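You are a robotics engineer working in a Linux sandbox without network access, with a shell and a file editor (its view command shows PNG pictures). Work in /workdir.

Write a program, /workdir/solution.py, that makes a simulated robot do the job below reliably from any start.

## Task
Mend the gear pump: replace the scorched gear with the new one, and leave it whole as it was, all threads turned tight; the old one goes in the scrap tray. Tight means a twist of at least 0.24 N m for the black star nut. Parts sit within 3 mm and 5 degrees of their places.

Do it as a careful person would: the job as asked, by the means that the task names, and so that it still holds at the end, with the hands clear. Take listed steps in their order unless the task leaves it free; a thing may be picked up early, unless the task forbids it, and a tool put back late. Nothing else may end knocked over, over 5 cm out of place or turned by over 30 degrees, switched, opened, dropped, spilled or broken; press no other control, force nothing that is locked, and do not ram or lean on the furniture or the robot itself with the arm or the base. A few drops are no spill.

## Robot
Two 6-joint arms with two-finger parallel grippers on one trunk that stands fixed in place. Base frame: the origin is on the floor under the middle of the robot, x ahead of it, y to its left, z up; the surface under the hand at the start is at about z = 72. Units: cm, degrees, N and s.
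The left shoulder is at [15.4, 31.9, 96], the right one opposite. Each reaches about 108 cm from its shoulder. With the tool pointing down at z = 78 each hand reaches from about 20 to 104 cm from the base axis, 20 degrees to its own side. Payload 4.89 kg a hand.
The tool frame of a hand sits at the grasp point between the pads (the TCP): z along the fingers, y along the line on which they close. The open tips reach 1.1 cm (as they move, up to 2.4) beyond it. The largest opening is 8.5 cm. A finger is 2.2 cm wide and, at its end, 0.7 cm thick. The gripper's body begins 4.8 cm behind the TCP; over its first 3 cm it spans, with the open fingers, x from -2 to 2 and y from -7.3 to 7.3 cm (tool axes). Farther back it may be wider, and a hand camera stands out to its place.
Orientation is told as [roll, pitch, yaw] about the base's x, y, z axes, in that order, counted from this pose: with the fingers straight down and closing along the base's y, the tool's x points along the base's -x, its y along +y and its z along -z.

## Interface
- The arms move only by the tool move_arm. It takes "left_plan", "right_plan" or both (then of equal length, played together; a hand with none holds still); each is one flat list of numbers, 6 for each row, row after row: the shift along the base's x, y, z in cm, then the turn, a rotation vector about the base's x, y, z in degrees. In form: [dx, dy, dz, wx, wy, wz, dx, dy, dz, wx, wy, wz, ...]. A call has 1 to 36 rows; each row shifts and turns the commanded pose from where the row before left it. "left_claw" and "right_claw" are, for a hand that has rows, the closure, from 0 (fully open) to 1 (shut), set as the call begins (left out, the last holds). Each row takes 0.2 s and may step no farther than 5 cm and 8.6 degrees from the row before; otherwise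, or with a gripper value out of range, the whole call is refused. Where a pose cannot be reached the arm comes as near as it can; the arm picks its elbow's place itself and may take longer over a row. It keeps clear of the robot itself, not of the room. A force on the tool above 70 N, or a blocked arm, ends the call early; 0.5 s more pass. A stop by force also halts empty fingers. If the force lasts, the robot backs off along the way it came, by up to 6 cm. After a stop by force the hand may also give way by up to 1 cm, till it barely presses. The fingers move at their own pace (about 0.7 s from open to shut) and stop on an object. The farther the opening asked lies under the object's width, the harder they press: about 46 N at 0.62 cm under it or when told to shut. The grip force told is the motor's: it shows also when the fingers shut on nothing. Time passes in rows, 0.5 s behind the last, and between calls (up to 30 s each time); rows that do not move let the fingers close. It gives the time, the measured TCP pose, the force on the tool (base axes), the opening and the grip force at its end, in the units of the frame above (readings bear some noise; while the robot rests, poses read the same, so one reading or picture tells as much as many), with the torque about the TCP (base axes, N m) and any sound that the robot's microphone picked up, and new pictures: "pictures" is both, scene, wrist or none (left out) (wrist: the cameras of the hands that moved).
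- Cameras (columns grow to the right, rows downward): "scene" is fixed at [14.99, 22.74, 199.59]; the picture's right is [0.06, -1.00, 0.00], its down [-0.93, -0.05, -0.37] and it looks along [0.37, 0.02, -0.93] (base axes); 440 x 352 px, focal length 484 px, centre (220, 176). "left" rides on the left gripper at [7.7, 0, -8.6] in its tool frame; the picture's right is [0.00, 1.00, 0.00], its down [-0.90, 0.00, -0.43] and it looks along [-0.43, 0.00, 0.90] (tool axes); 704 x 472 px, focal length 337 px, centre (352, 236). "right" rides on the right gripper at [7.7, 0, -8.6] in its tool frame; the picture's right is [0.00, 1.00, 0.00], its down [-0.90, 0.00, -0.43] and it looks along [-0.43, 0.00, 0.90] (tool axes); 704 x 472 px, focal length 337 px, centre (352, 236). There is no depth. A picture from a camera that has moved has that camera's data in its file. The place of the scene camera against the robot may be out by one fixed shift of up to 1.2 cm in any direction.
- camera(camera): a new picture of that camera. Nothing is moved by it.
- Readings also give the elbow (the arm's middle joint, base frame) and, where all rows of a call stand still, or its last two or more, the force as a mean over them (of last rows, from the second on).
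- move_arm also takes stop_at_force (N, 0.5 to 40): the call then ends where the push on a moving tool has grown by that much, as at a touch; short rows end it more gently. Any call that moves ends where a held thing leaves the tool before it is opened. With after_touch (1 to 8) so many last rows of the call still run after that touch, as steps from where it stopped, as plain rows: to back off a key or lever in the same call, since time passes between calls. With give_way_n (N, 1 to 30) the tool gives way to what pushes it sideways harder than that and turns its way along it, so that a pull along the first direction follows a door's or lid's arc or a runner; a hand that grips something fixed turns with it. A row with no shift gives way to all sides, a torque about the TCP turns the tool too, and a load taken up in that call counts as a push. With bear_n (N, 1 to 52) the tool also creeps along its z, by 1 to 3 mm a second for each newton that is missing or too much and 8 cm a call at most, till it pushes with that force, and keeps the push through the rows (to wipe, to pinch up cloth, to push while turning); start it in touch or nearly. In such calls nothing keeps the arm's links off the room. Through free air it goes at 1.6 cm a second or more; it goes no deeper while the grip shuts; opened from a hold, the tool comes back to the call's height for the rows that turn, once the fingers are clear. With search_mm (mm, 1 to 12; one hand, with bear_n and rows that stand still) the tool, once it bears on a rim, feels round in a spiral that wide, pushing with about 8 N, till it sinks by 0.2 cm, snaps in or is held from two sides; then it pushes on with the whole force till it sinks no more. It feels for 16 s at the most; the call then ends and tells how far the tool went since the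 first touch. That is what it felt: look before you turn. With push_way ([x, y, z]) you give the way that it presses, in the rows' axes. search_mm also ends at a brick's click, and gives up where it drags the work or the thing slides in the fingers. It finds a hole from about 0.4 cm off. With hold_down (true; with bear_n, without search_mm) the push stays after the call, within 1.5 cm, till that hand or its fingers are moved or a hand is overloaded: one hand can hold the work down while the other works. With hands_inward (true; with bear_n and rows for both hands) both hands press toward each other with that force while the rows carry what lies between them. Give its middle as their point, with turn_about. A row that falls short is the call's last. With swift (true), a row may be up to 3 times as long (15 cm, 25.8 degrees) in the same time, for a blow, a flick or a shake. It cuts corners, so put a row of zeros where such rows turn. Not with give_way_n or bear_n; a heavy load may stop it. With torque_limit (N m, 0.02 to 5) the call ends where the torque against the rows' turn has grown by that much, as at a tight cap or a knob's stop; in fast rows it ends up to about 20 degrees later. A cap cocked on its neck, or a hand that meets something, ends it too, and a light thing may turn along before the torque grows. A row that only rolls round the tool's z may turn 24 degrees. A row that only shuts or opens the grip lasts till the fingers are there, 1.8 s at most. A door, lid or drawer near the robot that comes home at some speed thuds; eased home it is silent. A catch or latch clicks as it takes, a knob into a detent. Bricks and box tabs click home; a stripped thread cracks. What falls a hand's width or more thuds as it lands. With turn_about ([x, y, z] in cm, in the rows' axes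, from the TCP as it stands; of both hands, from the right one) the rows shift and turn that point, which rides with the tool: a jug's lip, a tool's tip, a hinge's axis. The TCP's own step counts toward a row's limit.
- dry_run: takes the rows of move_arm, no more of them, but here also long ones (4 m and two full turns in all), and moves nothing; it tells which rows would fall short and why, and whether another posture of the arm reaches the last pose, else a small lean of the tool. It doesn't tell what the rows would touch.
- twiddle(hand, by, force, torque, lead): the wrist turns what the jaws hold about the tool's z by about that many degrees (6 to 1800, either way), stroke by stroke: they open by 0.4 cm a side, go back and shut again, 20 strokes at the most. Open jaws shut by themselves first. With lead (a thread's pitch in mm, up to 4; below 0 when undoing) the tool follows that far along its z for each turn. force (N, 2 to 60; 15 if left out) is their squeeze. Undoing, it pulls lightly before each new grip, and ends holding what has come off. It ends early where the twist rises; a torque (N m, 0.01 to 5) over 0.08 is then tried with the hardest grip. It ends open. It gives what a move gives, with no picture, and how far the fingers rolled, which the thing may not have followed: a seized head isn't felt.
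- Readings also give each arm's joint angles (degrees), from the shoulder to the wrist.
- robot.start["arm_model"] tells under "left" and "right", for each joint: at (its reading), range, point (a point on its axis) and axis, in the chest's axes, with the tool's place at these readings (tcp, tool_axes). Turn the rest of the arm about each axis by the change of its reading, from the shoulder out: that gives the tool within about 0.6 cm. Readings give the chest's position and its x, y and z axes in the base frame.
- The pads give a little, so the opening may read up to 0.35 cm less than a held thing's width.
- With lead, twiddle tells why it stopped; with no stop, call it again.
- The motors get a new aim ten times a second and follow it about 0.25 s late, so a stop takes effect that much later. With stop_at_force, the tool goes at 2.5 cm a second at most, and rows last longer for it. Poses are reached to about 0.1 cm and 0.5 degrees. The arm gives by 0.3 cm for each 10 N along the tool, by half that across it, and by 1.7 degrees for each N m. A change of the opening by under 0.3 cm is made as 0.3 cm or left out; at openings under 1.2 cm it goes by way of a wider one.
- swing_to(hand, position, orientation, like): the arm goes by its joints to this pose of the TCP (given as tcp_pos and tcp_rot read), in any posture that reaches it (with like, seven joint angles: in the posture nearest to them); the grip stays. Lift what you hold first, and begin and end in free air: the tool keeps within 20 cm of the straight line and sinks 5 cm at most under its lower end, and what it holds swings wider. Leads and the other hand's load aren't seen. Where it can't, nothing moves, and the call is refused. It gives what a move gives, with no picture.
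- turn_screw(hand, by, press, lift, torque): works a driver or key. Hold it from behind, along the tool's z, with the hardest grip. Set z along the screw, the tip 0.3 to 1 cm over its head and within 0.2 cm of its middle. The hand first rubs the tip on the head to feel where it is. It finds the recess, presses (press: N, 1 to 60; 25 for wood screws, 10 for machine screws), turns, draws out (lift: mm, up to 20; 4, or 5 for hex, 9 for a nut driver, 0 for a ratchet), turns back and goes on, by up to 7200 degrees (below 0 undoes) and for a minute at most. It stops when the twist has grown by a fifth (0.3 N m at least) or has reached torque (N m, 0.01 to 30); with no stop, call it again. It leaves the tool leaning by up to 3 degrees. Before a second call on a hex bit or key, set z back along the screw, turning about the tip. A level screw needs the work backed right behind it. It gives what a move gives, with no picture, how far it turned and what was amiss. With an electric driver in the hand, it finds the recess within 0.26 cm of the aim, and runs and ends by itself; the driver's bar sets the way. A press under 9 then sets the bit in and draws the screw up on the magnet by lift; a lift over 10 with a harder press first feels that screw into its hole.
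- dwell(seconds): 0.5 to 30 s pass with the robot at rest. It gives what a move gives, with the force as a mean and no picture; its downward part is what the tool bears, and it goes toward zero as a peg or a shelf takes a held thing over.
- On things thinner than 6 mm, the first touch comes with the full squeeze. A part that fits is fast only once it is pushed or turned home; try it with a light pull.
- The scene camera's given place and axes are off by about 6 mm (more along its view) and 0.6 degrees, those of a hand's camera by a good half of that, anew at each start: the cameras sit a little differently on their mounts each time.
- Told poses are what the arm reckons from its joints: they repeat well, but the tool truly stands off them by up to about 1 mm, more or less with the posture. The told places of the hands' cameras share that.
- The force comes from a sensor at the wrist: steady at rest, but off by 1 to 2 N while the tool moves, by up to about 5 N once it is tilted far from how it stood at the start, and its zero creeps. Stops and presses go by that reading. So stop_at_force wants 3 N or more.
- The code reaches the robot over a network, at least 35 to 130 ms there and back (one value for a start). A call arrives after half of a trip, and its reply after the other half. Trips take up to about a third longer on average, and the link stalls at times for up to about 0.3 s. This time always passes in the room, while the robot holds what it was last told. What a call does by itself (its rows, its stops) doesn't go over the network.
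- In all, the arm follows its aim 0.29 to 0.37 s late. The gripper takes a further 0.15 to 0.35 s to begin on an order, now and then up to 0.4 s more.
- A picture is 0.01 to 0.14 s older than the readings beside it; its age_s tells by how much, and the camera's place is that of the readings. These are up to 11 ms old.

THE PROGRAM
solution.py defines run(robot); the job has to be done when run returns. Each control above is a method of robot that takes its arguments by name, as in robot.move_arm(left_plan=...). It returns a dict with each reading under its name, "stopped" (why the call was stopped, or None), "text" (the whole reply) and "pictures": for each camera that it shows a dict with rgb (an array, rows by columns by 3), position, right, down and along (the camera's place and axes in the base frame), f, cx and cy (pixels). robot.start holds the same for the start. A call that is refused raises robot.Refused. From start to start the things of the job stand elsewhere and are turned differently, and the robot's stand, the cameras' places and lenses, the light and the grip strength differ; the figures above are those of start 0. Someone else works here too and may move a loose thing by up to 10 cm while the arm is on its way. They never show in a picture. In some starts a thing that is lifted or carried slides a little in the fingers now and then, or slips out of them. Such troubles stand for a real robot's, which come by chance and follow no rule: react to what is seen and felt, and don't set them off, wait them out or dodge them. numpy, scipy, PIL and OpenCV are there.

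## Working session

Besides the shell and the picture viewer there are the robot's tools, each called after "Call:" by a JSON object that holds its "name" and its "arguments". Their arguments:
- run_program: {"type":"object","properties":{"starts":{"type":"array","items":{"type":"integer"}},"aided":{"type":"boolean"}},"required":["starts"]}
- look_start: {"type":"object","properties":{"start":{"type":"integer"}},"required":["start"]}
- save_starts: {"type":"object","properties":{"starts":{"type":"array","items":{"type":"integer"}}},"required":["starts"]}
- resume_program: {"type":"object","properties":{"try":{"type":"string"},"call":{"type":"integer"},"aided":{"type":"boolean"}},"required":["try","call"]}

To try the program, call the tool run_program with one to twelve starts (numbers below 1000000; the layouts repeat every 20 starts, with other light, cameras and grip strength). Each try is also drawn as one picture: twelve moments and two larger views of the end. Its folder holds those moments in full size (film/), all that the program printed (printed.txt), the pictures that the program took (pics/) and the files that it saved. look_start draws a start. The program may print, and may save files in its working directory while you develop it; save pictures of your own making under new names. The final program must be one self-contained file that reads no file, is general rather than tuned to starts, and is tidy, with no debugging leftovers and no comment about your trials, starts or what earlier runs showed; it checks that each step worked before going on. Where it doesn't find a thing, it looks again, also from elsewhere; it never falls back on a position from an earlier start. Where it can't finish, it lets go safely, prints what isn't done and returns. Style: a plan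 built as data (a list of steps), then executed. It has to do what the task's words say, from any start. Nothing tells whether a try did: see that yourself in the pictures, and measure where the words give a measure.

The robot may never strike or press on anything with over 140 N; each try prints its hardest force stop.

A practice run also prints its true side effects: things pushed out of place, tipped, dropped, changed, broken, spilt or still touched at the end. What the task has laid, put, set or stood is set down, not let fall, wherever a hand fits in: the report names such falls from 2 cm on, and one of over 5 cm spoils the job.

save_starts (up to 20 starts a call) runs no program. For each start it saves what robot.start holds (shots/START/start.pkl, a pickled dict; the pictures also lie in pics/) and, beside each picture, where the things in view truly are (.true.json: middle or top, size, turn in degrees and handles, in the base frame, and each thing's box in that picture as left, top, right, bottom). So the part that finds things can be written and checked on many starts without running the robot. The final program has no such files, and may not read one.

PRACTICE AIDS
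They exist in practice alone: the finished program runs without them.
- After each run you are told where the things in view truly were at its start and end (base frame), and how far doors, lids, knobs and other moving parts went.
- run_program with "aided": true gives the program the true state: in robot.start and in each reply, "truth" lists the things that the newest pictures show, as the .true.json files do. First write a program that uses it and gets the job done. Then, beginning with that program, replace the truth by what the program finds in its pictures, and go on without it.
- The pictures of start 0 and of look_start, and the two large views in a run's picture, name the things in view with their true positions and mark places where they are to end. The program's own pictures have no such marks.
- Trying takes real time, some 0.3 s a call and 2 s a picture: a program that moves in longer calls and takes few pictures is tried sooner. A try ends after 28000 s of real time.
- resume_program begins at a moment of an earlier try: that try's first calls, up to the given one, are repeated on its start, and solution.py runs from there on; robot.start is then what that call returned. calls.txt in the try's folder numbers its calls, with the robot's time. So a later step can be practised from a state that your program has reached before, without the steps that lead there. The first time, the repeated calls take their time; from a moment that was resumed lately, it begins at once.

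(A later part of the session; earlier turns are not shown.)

View /workdir/view/w.png

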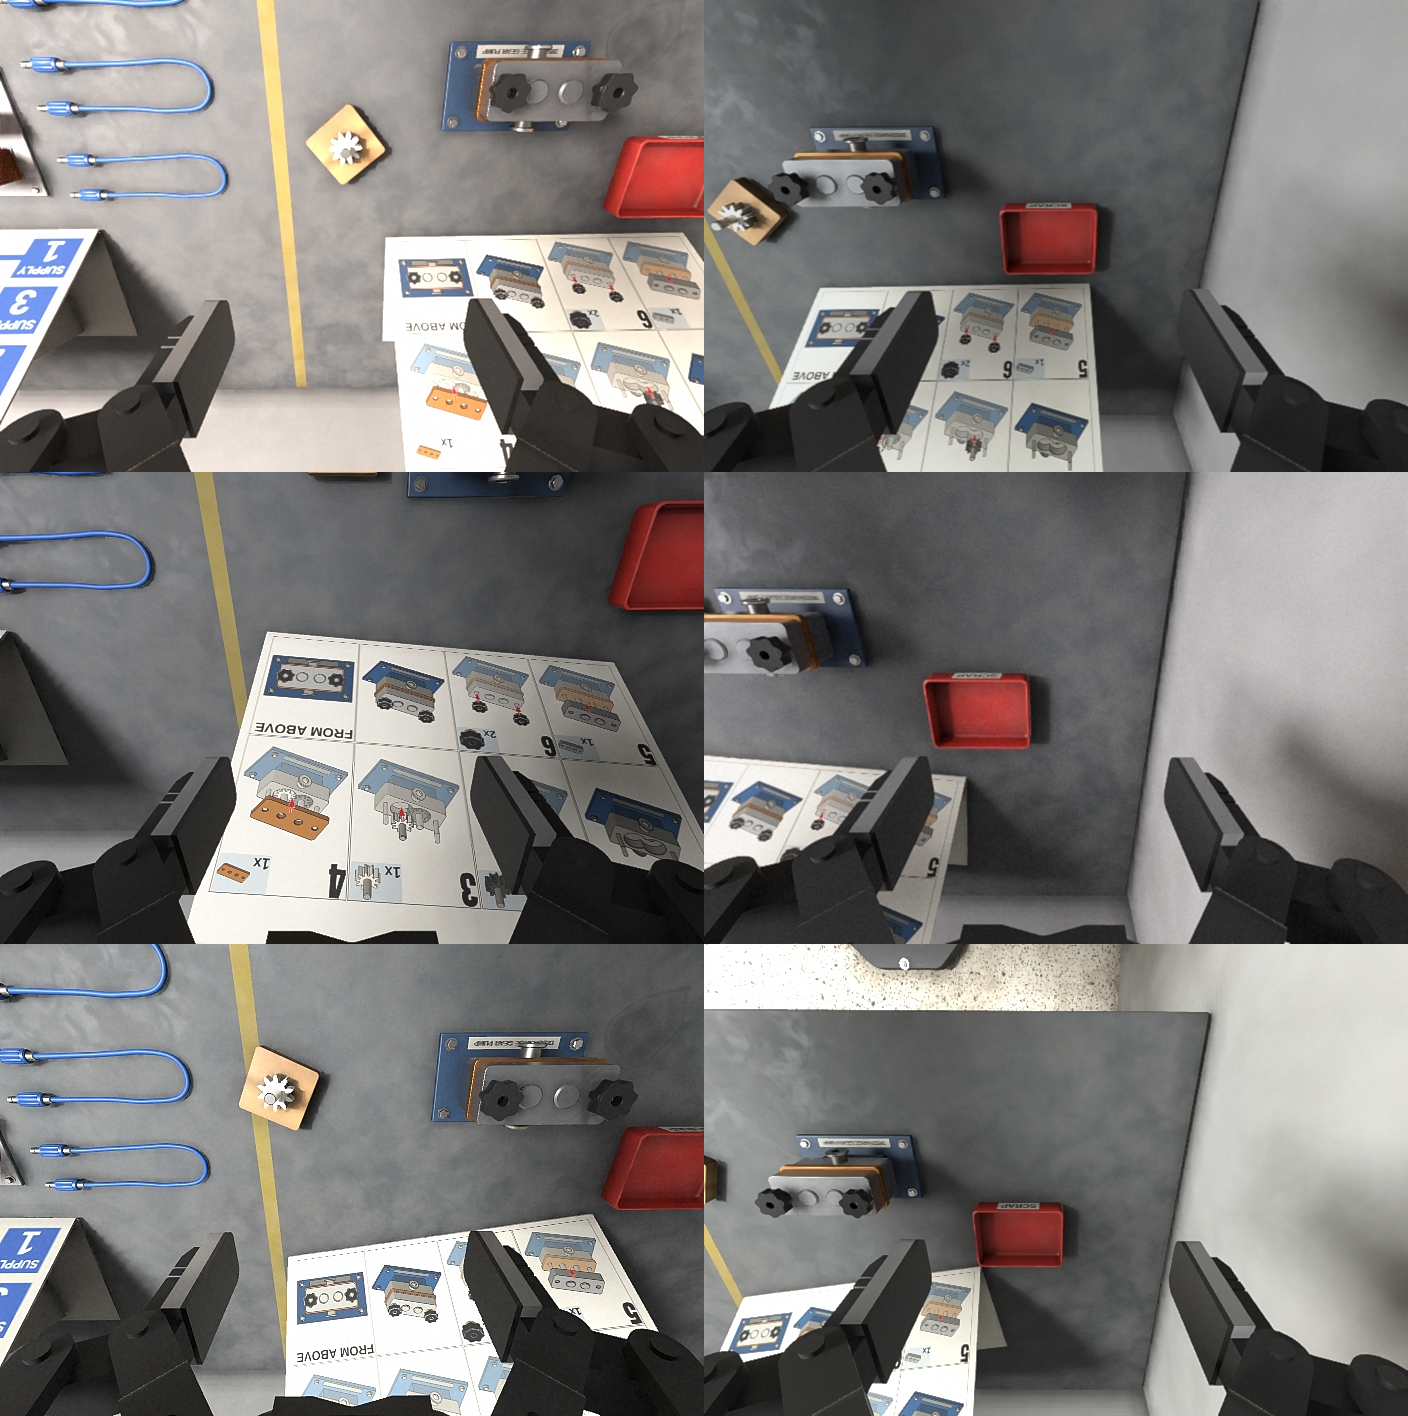

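```bash
mkdir -p /workdir/dev; cd /workdir; cat > dev/lib.py <<'EOF'
import pickle
import numpy as np
from scipy.spatial.transform import Rotation as Rot

DOWN = np.diag([-1.0, 1.0, -1.0])
def axes(rpy): return Rot.from_euler("xyz", rpy, degrees=True).as_matrix() @ DOWN

class Arm:
    def __init__(s, robot, side):
        s.robot, s.side, s.last = robot, side, robot.start
        s.shots = []
    def get(s, k): return np.array(s.last[f"{s.side}_{k}"])
    @property
    def pos(s): return s.get("tcp_pos")
    @property
    def rot(s): return s.get("tcp_rot")
    def brief(s, tag=""):
        r = s.last
        print(f"[{tag}] t={r['time_s']} pos={s.pos} rot={s.rot} F={s.get('ft_force')} T={s.get('torque')} gap={s.get('finger_gap')} grip={s.get('grip_force')} stop={r['stopped']}")
        for l in r["text"].split("\n"):
            if not l.startswith(("left_","right_","chest","time_s")): print("      |", l[:400])
    def rows(s, rows, claw=None, tag="", **kw):
        a = {f"{s.side}_plan": [float(v) for v in np.ravel(rows)]}
        if claw is not None: a[f"{s.side}_claw"] = float(claw)
        s.last = s.robot.move_arm(**a, **kw)
        s.brief(tag)
        return s.last
    def go(s, p, rpy=None, step=4.0, hold=1, claw=None, tag="go", **kw):
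        d = np.array(p, float) - s.pos
        w = np.zeros(3) if rpy is None else Rot.from_matrix(axes(rpy) @ axes(s.rot).T).as_rotvec(degrees=True)
        n = int(max(1, np.ceil(np.linalg.norm(d) / step), np.ceil(np.linalg.norm(w) / 8)))
        rows = [np.r_[d, w] / n] * n + [np.zeros(6)] * hold
        while rows:
            r = s.rows(rows[:36], claw, tag, **kw); rows = rows[36:]
            if r["stopped"]: break
        return r
    def gap(s, g, tag="gap"):
        return s.rows([np.zeros(6)], claw=1 - g / 8.5, tag=tag)
    def call(s, name, **kw):
        s.last = getattr(s.robot, name)(**kw); s.brief(name); return s.last
    def look(s, name, cam=None):
        cam = cam or s.side
        r = s.robot.camera(camera=cam)
        p = dict(r["pictures"][cam]); p["truth"] = r.get("truth"); p["tcp"] = s.pos; p["rot"] = s.rot; p["gap"] = s.get("finger_gap")
        pickle.dump(p, open(f"{name}.pkl", "wb"))
        return p
def thing(truth, name):
    if isinstance(truth, dict): truth = truth.get("things", truth)
    return [t for t in truth if t["name"] == name]
EOF
cat > dev/e1.py <<'EOF'
def run(robot):
    print(type(robot.start["truth"]), robot.start["truth"])
    print([m for m in dir(robot) if not m.startswith("_")])
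    L, R = Arm(robot, "left"), Arm(robot, "right")
    c = np.array(thing(robot.start["truth"], "gear pump cover")[0]["centre"])
    R.go([45, -30, 110], [0, 0, 0])
    L.go([c[0]-8, c[1], 105], [0, 0, 0]); L.look("a0")
    L.go([c[0]-2, c[1], 92], [0, 0, 0]); L.look("a1")
    L.go([c[0]+2, c[1], 90], [0, 25, 0]); L.look("a2")
    L.go([c[0]-10, c[1], 92], [0, -25, 0]); L.look("a3")
    L.go([c[0]+2, c[1], 100], [0, -25, 0]); L.look("a4")
    L.go([c[0], c[1]+4.7, 90], [0, 0, 0]); L.look("a5")
    for g in (6,4,2,1,0): 
        L.gap(g); L.look(f"g{g}")
    L.gap(5)
    L.go([c[0], c[1]+4.7, 84.1], [0, 0, 0], stop_at_force=5); L.look("a6")
    r = L.call("twiddle", hand="left", by=-720, force=30, torque=1.0, lead=-1.25)
    print(r["text"]); L.look("a7")
EOF
cat dev/lib.py dev/e1.py > solution.py
```

```text
(no output)
```

Call:
{"name": "run_program", "arguments": {"starts": [0], "aided": true}}

```text
start 0: the program ran to its end; ended at 95 s after 28 calls; force stops 0; side effects: none; picture: runs/002_start0/film.png
truly, at the start (base frame, cm): new gear middle [57.6, 8.5, 75.5], turned -61.0 degrees; bronze wear plate middle [59.5, 25.0, 78.6], turned -90.0 degrees; gear pump cover middle [59.5, 25.0, 80.3], turned -90.0 degrees; black star nut middle [59.5, 29.7, 82.3], turned -90.0 degrees; black star nut middle [59.5, 20.3, 82.3], turned -90.0 degrees; scrap top [70.0, 47.0, 72.4], turned -90.0 degrees; wooden gear holder middle [57.6, 8.5, 72.9], turned -61.0 degrees; thin blue hose middle [59.2, -17.7, 72.4]; thin blue hose middle [48.5, -17.7, 72.4]; thin blue hose middle [69.9, -17.7, 72.4]
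truly, at the end (base frame, cm): new gear middle [57.6, 8.5, 75.5], turned -61.0 degrees; bronze wear plate middle [59.5, 25.0, 78.6], turned -90.0 degrees; gear pump cover middle [59.5, 25.0, 80.3], turned -90.0 degrees; black star nut middle [59.5, 29.7, 82.5], turned -90.0 degrees; black star nut middle [59.5, 20.3, 82.3], turned -90.0 degrees; scrap top [70.0, 47.0, 72.4], turned -90.0 degrees; scrap tray middle [70.0, 47.0, 73.5], turned -90.0 degrees; wooden gear holder middle [57.6, 8.5, 72.9], turned -61.0 degrees; gear pump leaflet middle [88.9, 20.3, 85.3], turned -96.0 degrees; blue hose coupler middle [46.2, -28.2, 72.8], turned -127.0 degrees; blue hose coupler middle [50.8, -28.2, 72.8], turned -146.0 degrees; blue hose coupler middle [56.9, -28.2, 72.8], turned -127.0 degrees; thin blue hose middle [48.5, -17.7, 72.4]; blue hose coupler middle [61.5, -28.2, 72.8], turned -146.0 degrees; thin blue hose middle [59.2, -17.7, 72.4]; blue hose coupler middle [67.6, -28.2, 72.8], turned -127.0 degrees
4] rot=[ 0.  -0.1  0.3] F=[0.  0.  0.1] T=[ 0.01 -0.01  0.  ] gap=8.53 grip=0.1 stop=None
      | left joints allow a turn about the tool's z of: [170.0, -170.0]
[gap] t=16.3 pos=[59.47 29.69 90.04] rot=[ 0.  -0.1  0.3] F=[ 0.  -0.1  0.3] T=[ 0.02 -0.01  0.  ] gap=6.05 grip=0.1 stop=None
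      | left joints allow a turn about the tool's z of: [170.0, -170.0]
[gap] t=17.7 pos=[59.47 29.69 90.04] rot=[ 0.  -0.1  0.3] F=[-0.1 -0.1  0.2] T=[ 0.02 -0.02 -0.01] gap=4.03 grip=0.0 stop=None
      | left joints allow a turn about the tool's z of: [170.0, -170.0]
[gap] t=19.2 pos=[59.47 29.69 90.04] rot=[ 0.  -0.1  0.3] F=[-0.2 -0.1  0.1] T=[ 0.01 -0.04  0.  ] gap=2.05 grip=0.1 stop=None
      | left joints allow a turn about the tool's z of: [170.0, -170.0]
[gap] t=20.6 pos=[59.47 29.69 90.04] rot=[ 0.  -0.1  0.3] F=[-0.2 -0.1  0.2] T=[ 0.02 -0.03  0.  ] gap=1.04 grip=0.1 stop=None
      | left joints allow a turn about the tool's z of: [170.0, -170.0]
[gap] t=21.9 pos=[59.47 29.69 90.04] rot=[ 0.  -0.1  0.3] F=[-0.2 -0.1  0.3] T=[ 0.03 -0.03  0.  ] gap=0.0 grip=33.3 stop=None
      | left joints allow a turn about the tool's z of: [170.0, -170.0]
[gap] t=23.7 pos=[59.47 29.69 90.04] rot=[ 0.  -0.1  0.3] F=[-0.1  0.   0.1] T=[ 0.01 -0.03 -0.01] gap=4.97 grip=0.0 stop=None
      | left joints allow a turn about the tool's z of: [170.0, -170.0]
[go] t=27.0 pos=[59.45 29.65 84.13] rot=[ 0.   0.  -0.2] F=[-0.3  0.2  0.2] T=[-0.03 -0.05  0.01] gap=4.97 grip=0.0 stop=None
      | left joints allow a turn about the tool's z of: [170.0, -170.0]
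[twiddle] t=94.8 pos=[59.5  29.7  84.44] rot=[0.4 0.7 0. ] F=[0.  0.3 0. ] T=[-0.04 -0.01  0.  ] gap=4.9 grip=0.0 stop=None
      | fingers rolled: -720.0
      | strokes: 6
time_s: 94.8
left_tcp_pos: [59.5, 29.7, 84.44]
left_tcp_rot: [0.4, 0.7, 0.0]
left_ft_force: [0.0, 0.3, 0.0]
left_mean force: [0.02, 0.18, -0.1]
left_torque: [-0.04, -0.01, 0.0]
left_finger_gap: 4.9
left_grip_force: 0.0
left_joint angles: [-1.0, 20.9, 0.0, 112.6, 132.7, 90.4, -1.0]
left_elbow: [21.11, 41.59, 135.69]
right_tcp_pos: [44.99, -30.06, 109.99]
right_tcp_rot: [0.0, 0.0, 0.0]
right_ft_force: [0.6, -1.4, -0.5]
right_mean force: [0.35, -1.45, -0.45]
right_torque: [0.19, 0.1, -0.02]
right_finger_gap: 8.53
right_grip_force: 0.0
right_joint angles: [-2.2, -14.4, 0.0, 108.8, 94.4, 90.0, -2.2]
right_elbow: [-4.59, -40.9, 137.19]
chest position: [-0.01, 0.02, 96.0]
chest axes: [[1.0, 0.0, 0.0], [0.0, 1.0, 0.0], [0.0, 0.0, 1.0]]
fingers rolled: -720.0
strokes: 6
```

```bash
cd /workdir; ls runs/002_start0 runs/002_start0/pics | head -60; head -c 3500 runs/002_start0/printed.txt | tail -c 2200; cat runs/002_start0/calls.txt | cut -c1-150 | head -8
```

```text
runs/002_start0:
a0.pkl
a1.pkl
a2.pkl
a3.pkl
a4.pkl
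a5.pkl
a6.pkl
a7.pkl
calls.txt
film
film.png
g0.pkl
g1.pkl
g2.pkl
g4.pkl
g6.pkl
pics
printed.txt
solution.py

runs/002_start0/pics:
000_left.json
000_left.png
000_right.json
000_right.png
000_scene.json
000_scene.png
004_left.json
004_left.png
006_left.json
006_left.png
008_left.json
008_left.png
011_left.json
011_left.png
013_left.json
013_left.png
015_left.json
015_left.png
018_left.json
018_left.png
020_left.json
020_left.png
022_left.json
022_left.png
024_left.json
024_left.png
027_left.json
027_left.png
031_left.json
031_left.png
034_left.json
034_left.png
 -17.7, 72.4], 'corners': [[67.9, -11.3, 72.3], [67.6, -26.0, 72.8], [72.2, -26.0, 72.8], [71.9, -11.3, 72.3]], 'top_z': 72.8}]
['Refused', 'start']
[go] t=2.7 pos=[ 45.01 -30.04 110.  ] rot=[ 0.1 -0.1  0. ] F=[-0.9 -0.3  0.4] T=[ 0.05 -0.13 -0.05] gap=8.53 grip=0.1 stop=None
      | right joints allow a turn about the tool's z of: [170.0, -170.0]
[go] t=5.3 pos=[ 51.54  24.93 105.03] rot=[0.1 0.  0. ] F=[-0.4  0.6  0. ] T=[-0.08 -0.05  0.  ] gap=8.53 grip=0.0 stop=None
      | left joints allow a turn about the tool's z of: [180.0, -170.0]
[go] t=7.1 pos=[57.47 25.05 91.97] rot=[0. 0. 0.] F=[-0.1  0.   0.3] T=[0. 0. 0.] gap=8.53 grip=0.1 stop=None
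      | left joints allow a turn about the tool's z of: [170.0, -170.0]
[go] t=8.9 pos=[61.6  25.02 89.97] rot=[-0.2 25.  -0.1] F=[-0.5 -0.1  0.6] T=[ 0.01 -0.12  0.01] gap=8.53 grip=0.0 stop=None
      | left joints allow a turn about the tool's z of: [170.0, -170.0]
[go] t=11.2 pos=[49.47 25.03 92.02] rot=[  0.3 -25.   -0.2] F=[ 0.3 -0.3 -0.9] T=[ 0.04  0.01 -0.01] gap=8.53 grip=0.1 stop=None
      | left joints allow a turn about the tool's z of: [180.0, -170.0]
[go] t=13.0 pos=[61.52 24.97 99.97] rot=[ -0.3 -25.    0. ] F=[-0.4 -0.3 -1.1] T=[ 0.04 -0.12  0.01] gap=8.53 grip=0.1 stop=None
      | left joints allow a turn about the tool's z of: [180.0, -170.0]
[go] t=14.8 pos=[59.47 29.7  90.04] rot=[ 0.  -0.1  0.3] F=[0.  0.  0.1] T=[ 0.01 -0.01  0.  ] gap=8.53 grip=0.1 stop=None
      | left joints allow a turn about the tool's z of: [170.0, -170.0]
[gap] t=16.3 pos=[59.47 29.69 90.04] rot=[ 0.  -0.1  0.3] F=[ 0.  -0.1  0.3] T=[ 0.02 -0.01  0.  ] gap=6.05 grip=0.1 stop=None
      | left joints allow a turn about the tool's z of: [170.0, -170.0]
[gap] t=17.7 pos=[59.47 29.69 90.04] rot=[ 0.  -0.1  0.3] F=[-0.1 -0.1  0.2] T=[ 0.02 -0.02 -0.01] gap=4.03 grip=0.0 stop=None
      | left joints allow a turn about the tool's z of: [170.0, -170.0]
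[gap] t=19.2 pos=[59.47 29.69 90.04] rot=[ 0.  -0.1  0.3] F=[-0.2 -0.1  0.1] T=[ 0.01 -0.04  0.  ] gap=2.05 grip=0.1 stop=None
      | left joints allow a turn about the tool's z of: [170.0, -170.0]
[gap] t=20.6 pos=[59.47 29.69 90.04] rot=[ 0.  -0.1  0.3] F=[-0.2 -0.1  0.2] T=[1 2.7 s move_arm
2 5.3 s move_arm
3 5.4 s camera
4 7.1 s move_arm
5 7.2 s camera
6 8.9 s move_arm
7 8.9 s camera
8 11.2 s move_arm
```

```bash
cd /workdir; cat > dev/mont.py <<'EOF'
import sys,pickle,os
from PIL import Image, ImageDraw
# usage: mont.py out cols scale [crop l,t,r,b|-] files...
out,cols,scale,crop=sys.argv[1],int(sys.argv[2]),float(sys.argv[3]),sys.argv[4]
ims=[]
for f in sys.argv[5:]:
    im=Image.fromarray(pickle.load(open(f,'rb'))['rgb']) if f.endswith('pkl') else Image.open(f).convert('RGB')
    if crop!='-': im=im.crop(tuple(map(int,crop.split(','))))
    im=im.resize((int(im.width*scale),int(im.height*scale)),Image.BICUBIC)
    ImageDraw.Draw(im).text((3,3),'/'.join(f.split('/')[-3:])[-40:],fill=(255,255,0))
    ims.append(im)
w,h=max(i.width for i in ims),max(i.height for i in ims)
W=Image.new('RGB',(w*cols,h*((len(ims)+cols-1)//cols)))
for i,im in enumerate(ims): W.paste(im,((i%cols)*w,(i//cols)*h))
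W.save(out)
EOF
cd runs/002_start0; python3 ../../dev/mont.py ../../view/m.png 2 1 - a0.pkl a1.pkl a2.pkl a4.pkl a6.pkl a7.pkl
```

```text
(no output)
```

View /workdir/view/m.png

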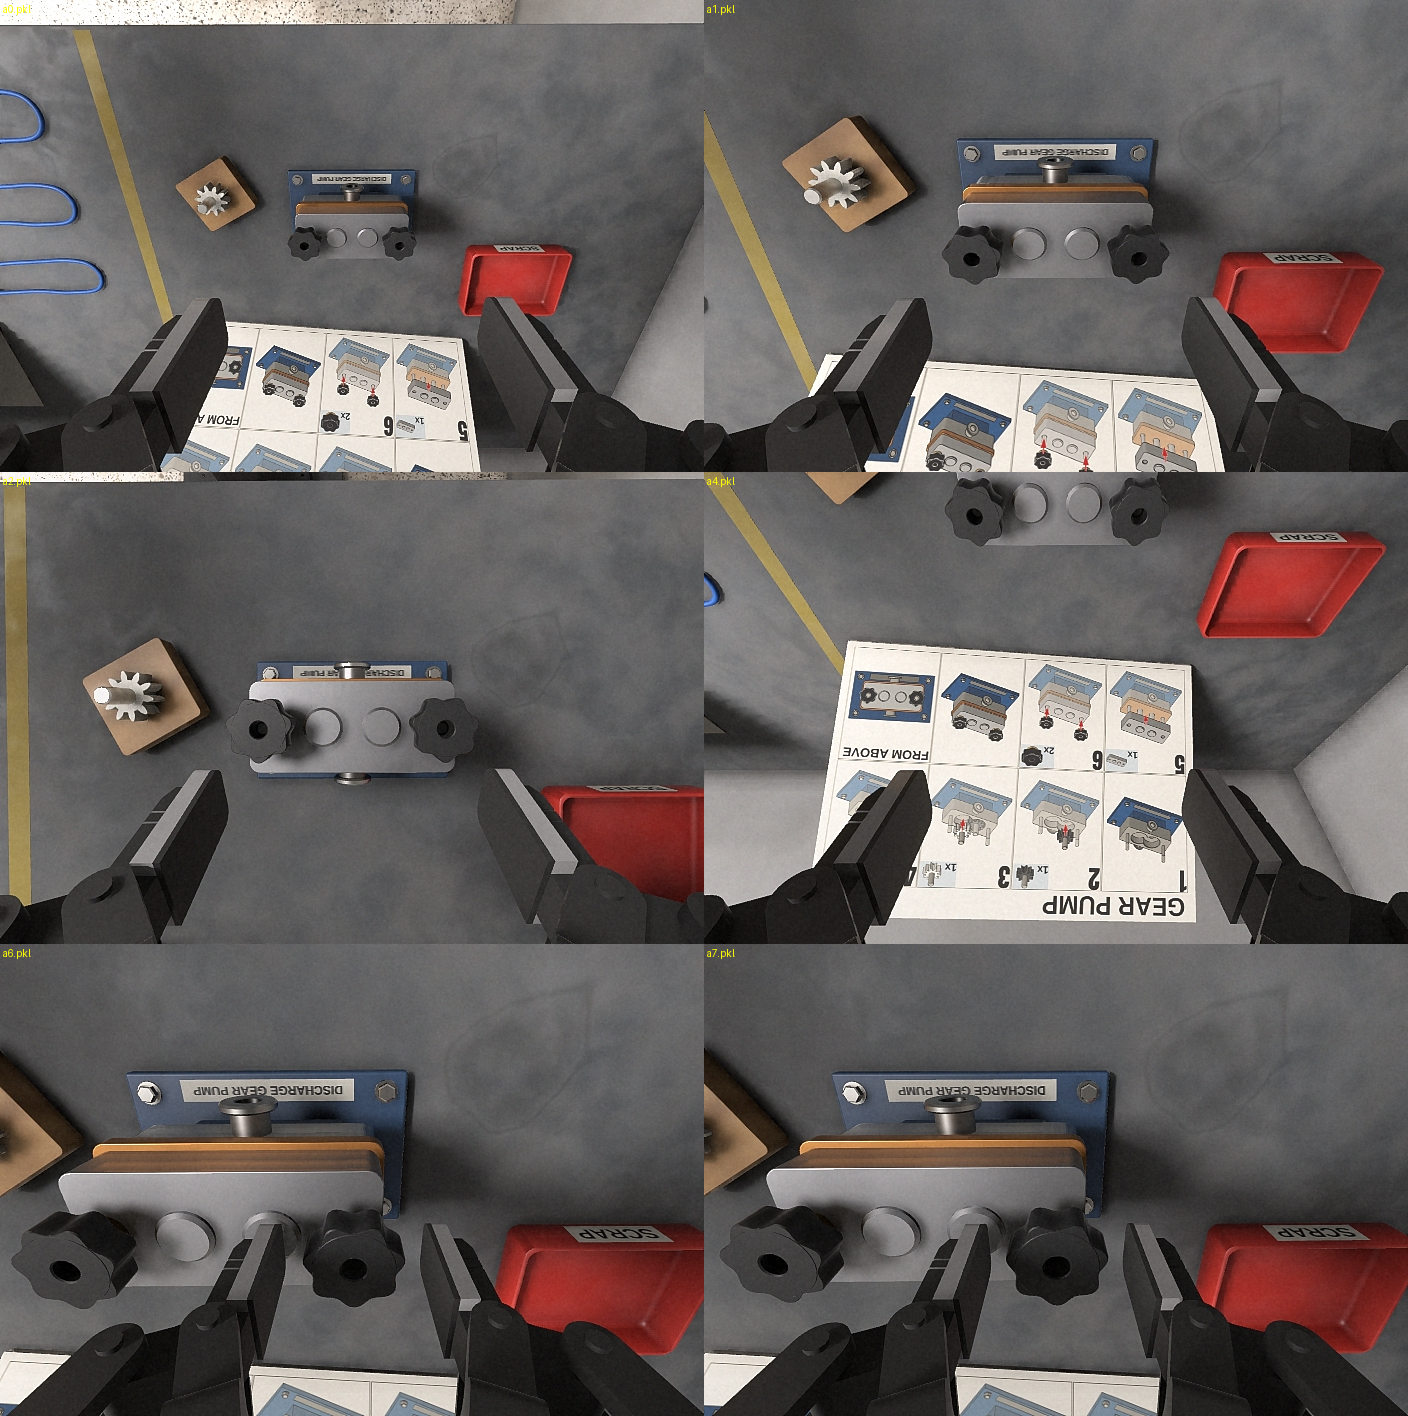

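```bash
cd /workdir; sed -i 's/if not l.startswith(("left_","right_","chest","time_s"))/if not l.startswith(("left_","right_","chest","time_s","left joints","right joints"))/' dev/lib.py; tail -3 runs/002_start0/calls.txt; cat > dev/e2.py <<'EOF'
def run(robot):
    L, R = Arm(robot, "left"), Arm(robot, "right")
    L.brief("start")
    for i in range(3):
        r = L.call("twiddle", hand="left", by=-1080, force=30, torque=1.0, lead=-1.25)
        print({k:v for k,v in r.items() if not k.startswith(("left_","right_","chest","text","truth"))})
        p=L.look(f"b{i}"); print(thing(p["truth"],"black star nut"))
        if L.get("finger_gap") < 3.5: break
    L.go(L.pos+[0,0,4], step=1); L.look("b5"); L.look("b5s","scene")
EOF
cat dev/lib.py dev/e2.py > solution.py
```

```text
26 27.1 s camera
27 94.8 s twiddle
28 94.8 s camera
```

Call:
{"name": "resume_program", "arguments": {"try": "runs/002_start0", "call": 28, "aided": true}}

```text
start 0: the program ran to its end; ended at 231 s after 7 calls; force stops 0; side effects: gp nut0 is still touched; picture: runs/003_start0/film.png
truly, at the start (base frame, cm): new gear middle [57.6, 8.5, 75.5], turned -61.0 degrees; bronze wear plate middle [59.5, 25.0, 78.6], turned -90.0 degrees; gear pump cover middle [59.5, 25.0, 80.3], turned -90.0 degrees; black star nut middle [59.5, 29.7, 82.3], turned -90.0 degrees; black star nut middle [59.5, 20.3, 82.3], turned -90.0 degrees; scrap top [70.0, 47.0, 72.4], turned -90.0 degrees; wooden gear holder middle [57.6, 8.5, 72.9], turned -61.0 degrees; thin blue hose middle [59.2, -17.7, 72.4]; thin blue hose middle [48.5, -17.7, 72.4]; thin blue hose middle [69.9, -17.7, 72.4]
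truly, at the end (base frame, cm): new gear middle [57.6, 8.5, 75.5], turned -61.0 degrees; bronze wear plate middle [59.5, 25.0, 78.6], turned -90.0 degrees; gear pump cover middle [59.5, 25.0, 80.3], turned -90.0 degrees; black star nut middle [59.5, 29.7, 87.6], turned 61.0 degrees; black star nut middle [59.5, 20.3, 82.3], turned -90.0 degrees; scrap top [70.0, 47.0, 72.4], turned -90.0 degrees; scrap tray middle [70.0, 47.0, 73.5], turned -90.0 degrees; wooden gear holder middle [57.6, 8.5, 72.9], turned -61.0 degrees; gear pump leaflet middle [88.9, 20.3, 85.3], turned -96.0 degrees; blue hose coupler middle [46.2, -28.2, 72.8], turned -127.0 degrees; blue hose coupler middle [50.8, -28.2, 72.8], turned -146.0 degrees; blue hose coupler middle [56.9, -28.2, 72.8], turned -127.0 degrees; thin blue hose middle [48.5, -17.7, 72.4]; blue hose coupler middle [61.5, -28.2, 72.8], turned -146.0 degrees; thin blue hose middle [59.2, -17.7, 72.4]; blue hose coupler middle [67.6, -28.2, 72.8], turned -127.0 degrees
[start] t=94.8 pos=[59.52 29.69 84.43] rot=[0.4 0.7 0. ] F=[0.  0.3 0. ] T=[-0.04  0.   -0.01] gap=4.9 grip=0.0 stop=None
      | taken
[twiddle] t=164.8 pos=[59.57 29.72 84.86] rot=[  0.8  -0.4 150.5] F=[-0.1  0.2  0. ] T=[-0.03 -0.02  0.01] gap=4.9 grip=0.0 stop=None
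      | fingers rolled: -870.0
      | strokes: 6
{'stopped': None, 'time_s': 164.8, 'fingers rolled': -870.0, 'strokes': 6, 'pictures': {}}
[{'name': 'black star nut', 'centre': [59.5, 29.7, 82.8], 'size': [3.3, 3.2, 2.1], 'yaw': 61.0, 'tilt': 0, 'foot_top_z': [81.8, 83.9]}, {'name': 'black star nut', 'centre': [59.5, 20.3, 82.3], 'size': [3.3, 3.2, 2.1], 'yaw': -90.0, 'tilt': 0, 'foot_top_z': [81.2, 83.3]}]
[twiddle] t=229.1 pos=[59.51 29.73 85.72] rot=[  0.9  -0.3 150.3] F=[ 0.5  0.1 -0.9] T=[-0.01  0.07  0.  ] gap=3.28 grip=45.1 stop=it has come off its thread and is still held
      | fingers rolled: -720.0
      | strokes: 5
      | stopped: it has come off its thread and is still held
{'stopped': 'it has come off its thread and is still held', 'time_s': 229.1, 'fingers rolled': -720.0, 'strokes': 5, 'pictures': {}}
[{'name': 'black star nut', 'centre': [59.5, 29.7, 83.6], 'size': [3.3, 3.2, 2.1], 'yaw': 61.0, 'tilt': 2, 'foot_top_z': [82.4, 84.7]}, {'name': 'black star nut', 'centre': [59.5, 20.3, 82.3], 'size': [3.3, 3.2, 2.1], 'yaw': -90.0, 'tilt': 0, 'foot_top_z': [81.2, 83.3]}]
[go] t=230.9 pos=[59.47 29.75 89.73] rot=[  0.9  -0.3 150.3] F=[-0.3  0.3 -0.7] T=[-0.05 -0.04  0.  ] gap=3.28 grip=44.8 stop=None
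```

```bash
cd /workdir/runs/003_start0; python3 ../../dev/mont.py ../../view/m.png 2 1 - b0.pkl b1.pkl b5.pkl b5s.pkl; ls film
```

```text
00_0s.png
01_5s.png
02_11s.png
03_16s.png
04_22s.png
05_27s.png
06_27s.png
07_95s.png
08_165s.png
09_229s.png
10_231s.png
11_231s.png
```

View /workdir/view/m.png

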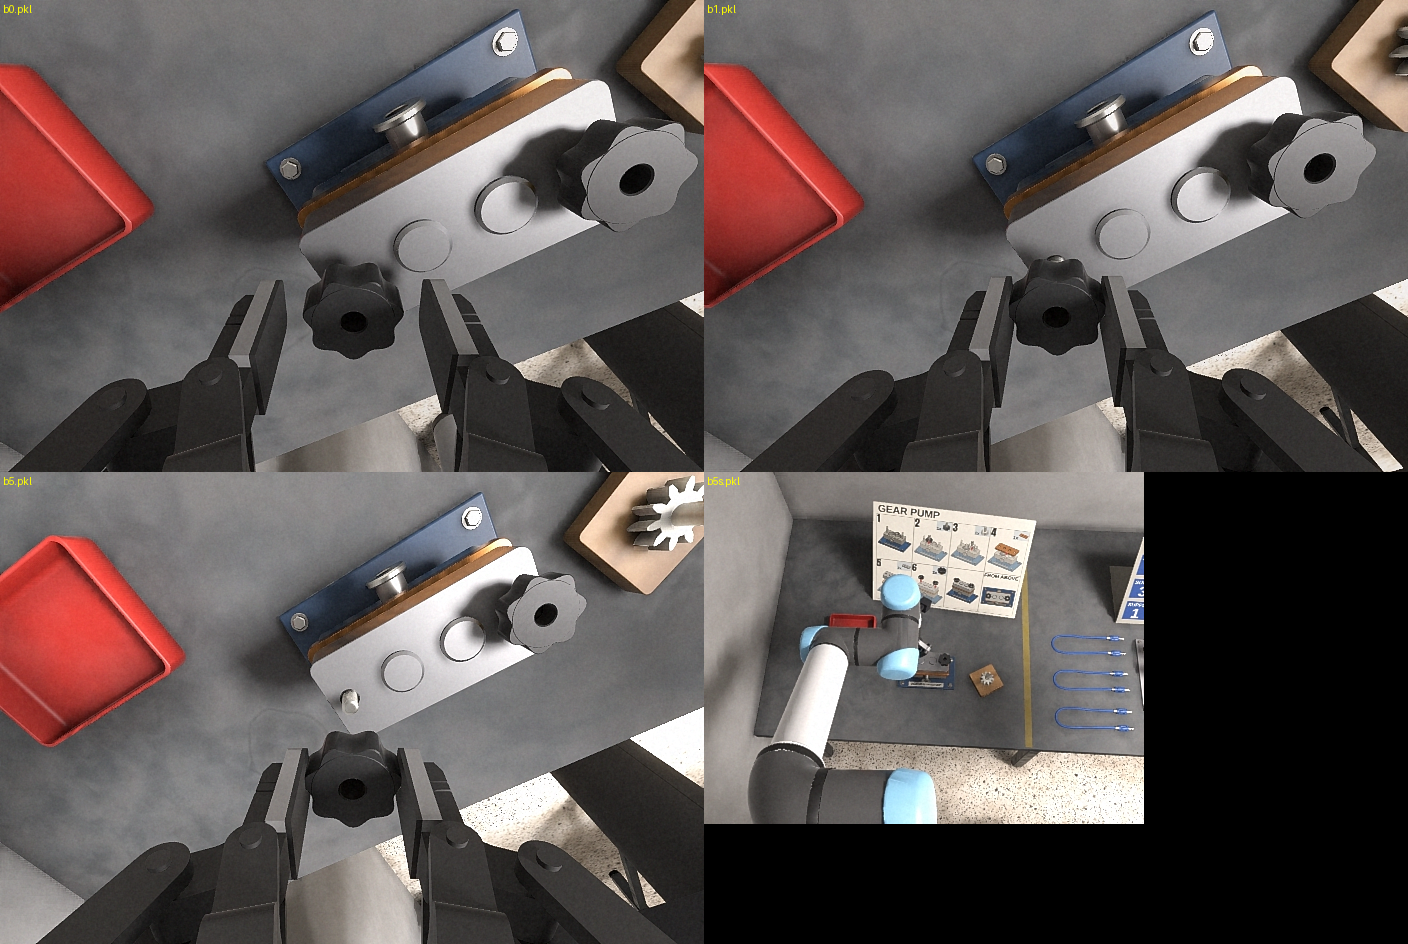

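View /workdir/runs/003_start0/film.png

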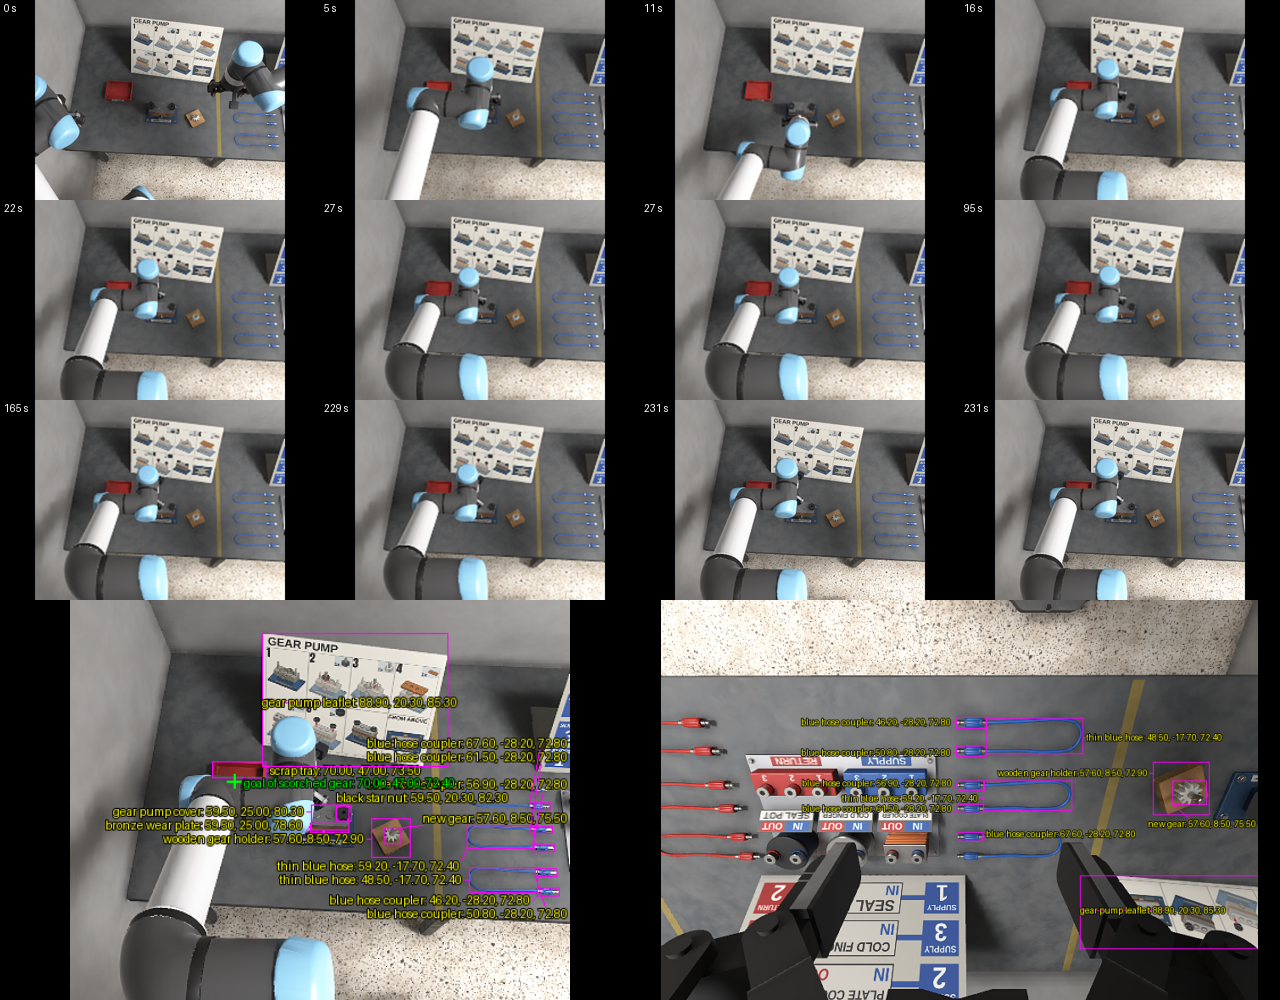

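```bash
cd /workdir; tail -2 runs/003_start0/calls.txt; cat > dev/e3.py <<'EOF'
def yawto(L, yaw, dz=0.0, **kw):
    d = yaw - L.rot[2]
    n = int(np.ceil(abs(d)/22)) or 1
    return L.rows([[0,0,dz/n,0,0,d/n]]*n+[[0]*6], tag="yaw", **kw)
def run(robot):
    L, R = Arm(robot, "left"), Arm(robot, "right")
    c=np.array([59.5,25.0])
    yawto(L,0)
    L.go([c[0]-12,c[1]+4,89],[0,0,0])
    L.go([c[0]-12,c[1]+4,76],[0,0,0])
    L.go([c[0]-12,c[1]+4,73.5],step=0.15,stop_at_force=4); p=L.look("c0"); print(thing(p["truth"],"black star nut"))
    L.gap(5); p=L.look("c1"); print(thing(p["truth"],"black star nut"))
    L.go(L.pos+[0,0,14]); 
    L.go([c[0],c[1]-4.7,90],[0,0,0]); L.look("c2")
    L.go([c[0],c[1]-4.7,84.1],[0,0,0],step=2)
    for i in range(9):
        yawto(L,-150+i*5)
        L.gap(0)
        L.rows([[0,0,0.05,0,0,0]]*4+[[0]*6]*2,tag="pull")
        f=L.get("ft_force")[2]
        L.rows([[0,0,-0.1,0,0,0]]*2+[[0]*6],tag="back")
        yawto(L,150,dz=0.125*(300-5*i)/360)
        p=L.look("c3"); print(thing(p["truth"],"black star nut"))
        if f>-2: break
        L.gap(4.5)
    L.go(L.pos+[0,0,4], step=1); L.look("c4")
EOF
cat dev/lib.py dev/e3.py > solution.py
```

```text
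34 231.0 s camera
35 231.1 s camera
```

Call:
{"name": "resume_program", "arguments": {"try": "runs/003_start0", "call": 35, "aided": true}}

```text
start 0: the program ran to its end; ended at 366 s after 75 calls; force stops 0; side effects: gp nut1 is still touched; picture: runs/004_start0/film.png
truly, at the start (base frame, cm): new gear middle [57.6, 8.5, 75.5], turned -61.0 degrees; bronze wear plate middle [59.5, 25.0, 78.6], turned -90.0 degrees; gear pump cover middle [59.5, 25.0, 80.3], turned -90.0 degrees; black star nut middle [59.5, 29.7, 82.3], turned -90.0 degrees; black star nut middle [59.5, 20.3, 82.3], turned -90.0 degrees; scrap top [70.0, 47.0, 72.4], turned -90.0 degrees; wooden gear holder middle [57.6, 8.5, 72.9], turned -61.0 degrees; thin blue hose middle [59.2, -17.7, 72.4]; thin blue hose middle [48.5, -17.7, 72.4]; thin blue hose middle [69.9, -17.7, 72.4]
truly, at the end (base frame, cm): new gear middle [57.6, 8.5, 75.5], turned -61.0 degrees; bronze wear plate middle [59.5, 25.0, 78.6], turned -90.0 degrees; gear pump cover middle [59.5, 25.0, 80.3], turned -90.0 degrees; black star nut middle [47.4, 29.0, 73.0], turned -89.0 degrees; black star nut middle [59.5, 20.3, 87.2], turned -89.0 degrees; scrap top [70.0, 47.0, 72.4], turned -90.0 degrees; wooden gear holder middle [57.6, 8.5, 72.9], turned -61.0 degrees; gear pump leaflet middle [88.9, 20.3, 85.3], turned -96.0 degrees; scrap tray middle [70.0, 47.0, 73.5], turned -90.0 degrees; blue hose coupler middle [46.2, -28.2, 72.8], turned -127.0 degrees; blue hose coupler middle [50.8, -28.2, 72.8], turned -146.0 degrees; blue hose coupler middle [56.9, -28.2, 72.8], turned -127.0 degrees; thin blue hose middle [48.5, -17.7, 72.4]; blue hose coupler middle [61.5, -28.2, 72.8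], turned -146.0 degrees; thin blue hose middle [59.2, -17.7, 72.4]; thin blue hose middle [69.9, -17.7, 72.4]
ck star nut', 'centre': [59.5, 20.3, 83.0], 'size': [3.3, 3.2, 2.1], 'yaw': 106.0, 'tilt': 0, 'foot_top_z': [81.9, 84.0]}]
[gap] t=339.4 pos=[59.56 20.39 85.04] rot=[-1.0e-01 -3.0e-01  1.5e+02] F=[-0.1  0.1  0. ] T=[-0.02 -0.01  0.  ] gap=4.57 grip=0.0 stop=None
[yaw] t=342.8 pos=[59.5  20.34 85.08] rot=[  -0.2   -0.2 -114.8] F=[-0.2  0.4 -0.2] T=[-0.06 -0.03  0.  ] gap=4.57 grip=0.1 stop=None
[gap] t=344.3 pos=[59.53 20.33 85.1 ] rot=[-1.000e-01 -2.000e-01 -1.149e+02] F=[ 1.2 -0.2  0.2] T=[-0.07 -0.02 -0.01] gap=3.28 grip=46.2 stop=None
[pull] t=346.2 pos=[59.53 20.33 85.1 ] rot=[  -0.2   -0.2 -114.9] F=[ 0.2  0.1 -6. ] T=[-0.06 -0.03  0.  ] gap=3.28 grip=45.7 stop=None
[back] t=347.4 pos=[59.53 20.33 85.1 ] rot=[  -0.2   -0.2 -114.9] F=[-0.5  0.5  0.1] T=[-0.07  0.02  0.  ] gap=3.28 grip=45.8 stop=None
[yaw] t=350.9 pos=[59.51 20.3  85.25] rot=[-1.0e-01  1.0e-01  1.5e+02] F=[ 0.3  0.2 -0.1] T=[-0.04  0.06 -0.01] gap=3.28 grip=45.4 stop=None
[{'name': 'black star nut', 'centre': [47.4, 29.0, 73.0], 'size': [3.3, 3.2, 2.1], 'yaw': -89.0, 'tilt': 0, 'foot_top_z': [72.0, 74.1]}, {'name': 'black star nut', 'centre': [59.5, 20.4, 83.1], 'size': [3.3, 3.2, 2.1], 'yaw': 11.0, 'tilt': 0, 'foot_top_z': [82.0, 84.2]}]
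[gap] t=352.3 pos=[59.51 20.3  85.24] rot=[-1.000e-01  1.000e-01  1.499e+02] F=[ 0.3  0.1 -0.3] T=[ 0.    0.06 -0.01] gap=4.46 grip=0.0 stop=None
[yaw] t=355.6 pos=[59.51 20.31 85.26] rot=[ 1.000e-01 -2.000e-01 -1.098e+02] F=[-0.1  0.3  0. ] T=[-0.03 -0.01 -0.01] gap=4.46 grip=0.1 stop=None
[gap] t=357.4 pos=[59.51 20.3  85.27] rot=[ 1.000e-01 -2.000e-01 -1.098e+02] F=[-0.3  0.1  0.1] T=[-0.01 -0.04 -0.01] gap=3.28 grip=46.0 stop=None
[pull] t=359.3 pos=[59.5  20.31 85.47] rot=[ 1.000e-01 -2.000e-01 -1.098e+02] F=[ 0.   0.3 -0.4] T=[-0.04  0.01 -0.01] gap=3.28 grip=45.9 stop=None
[back] t=360.6 pos=[59.52 20.33 85.23] rot=[ 1.000e-01 -2.000e-01 -1.098e+02] F=[-0.2  0.1  0.5] T=[-0.01 -0.01  0.  ] gap=3.28 grip=46.2 stop=None
[yaw] t=363.9 pos=[59.49 20.33 85.36] rot=[  0.    0.  149.9] F=[-0.1  0.2 -0.5] T=[-0.03 -0.01  0.  ] gap=3.28 grip=45.3 stop=None
[{'name': 'black star nut', 'centre': [47.4, 29.0, 73.0], 'size': [3.3, 3.2, 2.1], 'yaw': -89.0, 'tilt': 0, 'foot_top_z': [72.0, 74.1]}, {'name': 'black star nut', 'centre': [59.5, 20.3, 83.1], 'size': [3.3, 3.2, 2.1], 'yaw': -89.0, 'tilt': 0, 'foot_top_z': [82.1, 84.2]}]
[go] t=365.6 pos=[59.5  20.31 89.38] rot=[  0.    0.  149.8] F=[ 0.   0.  -0.6] T=[ 0.    0.   -0.02] gap=3.28 grip=45.5 stop=None
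```

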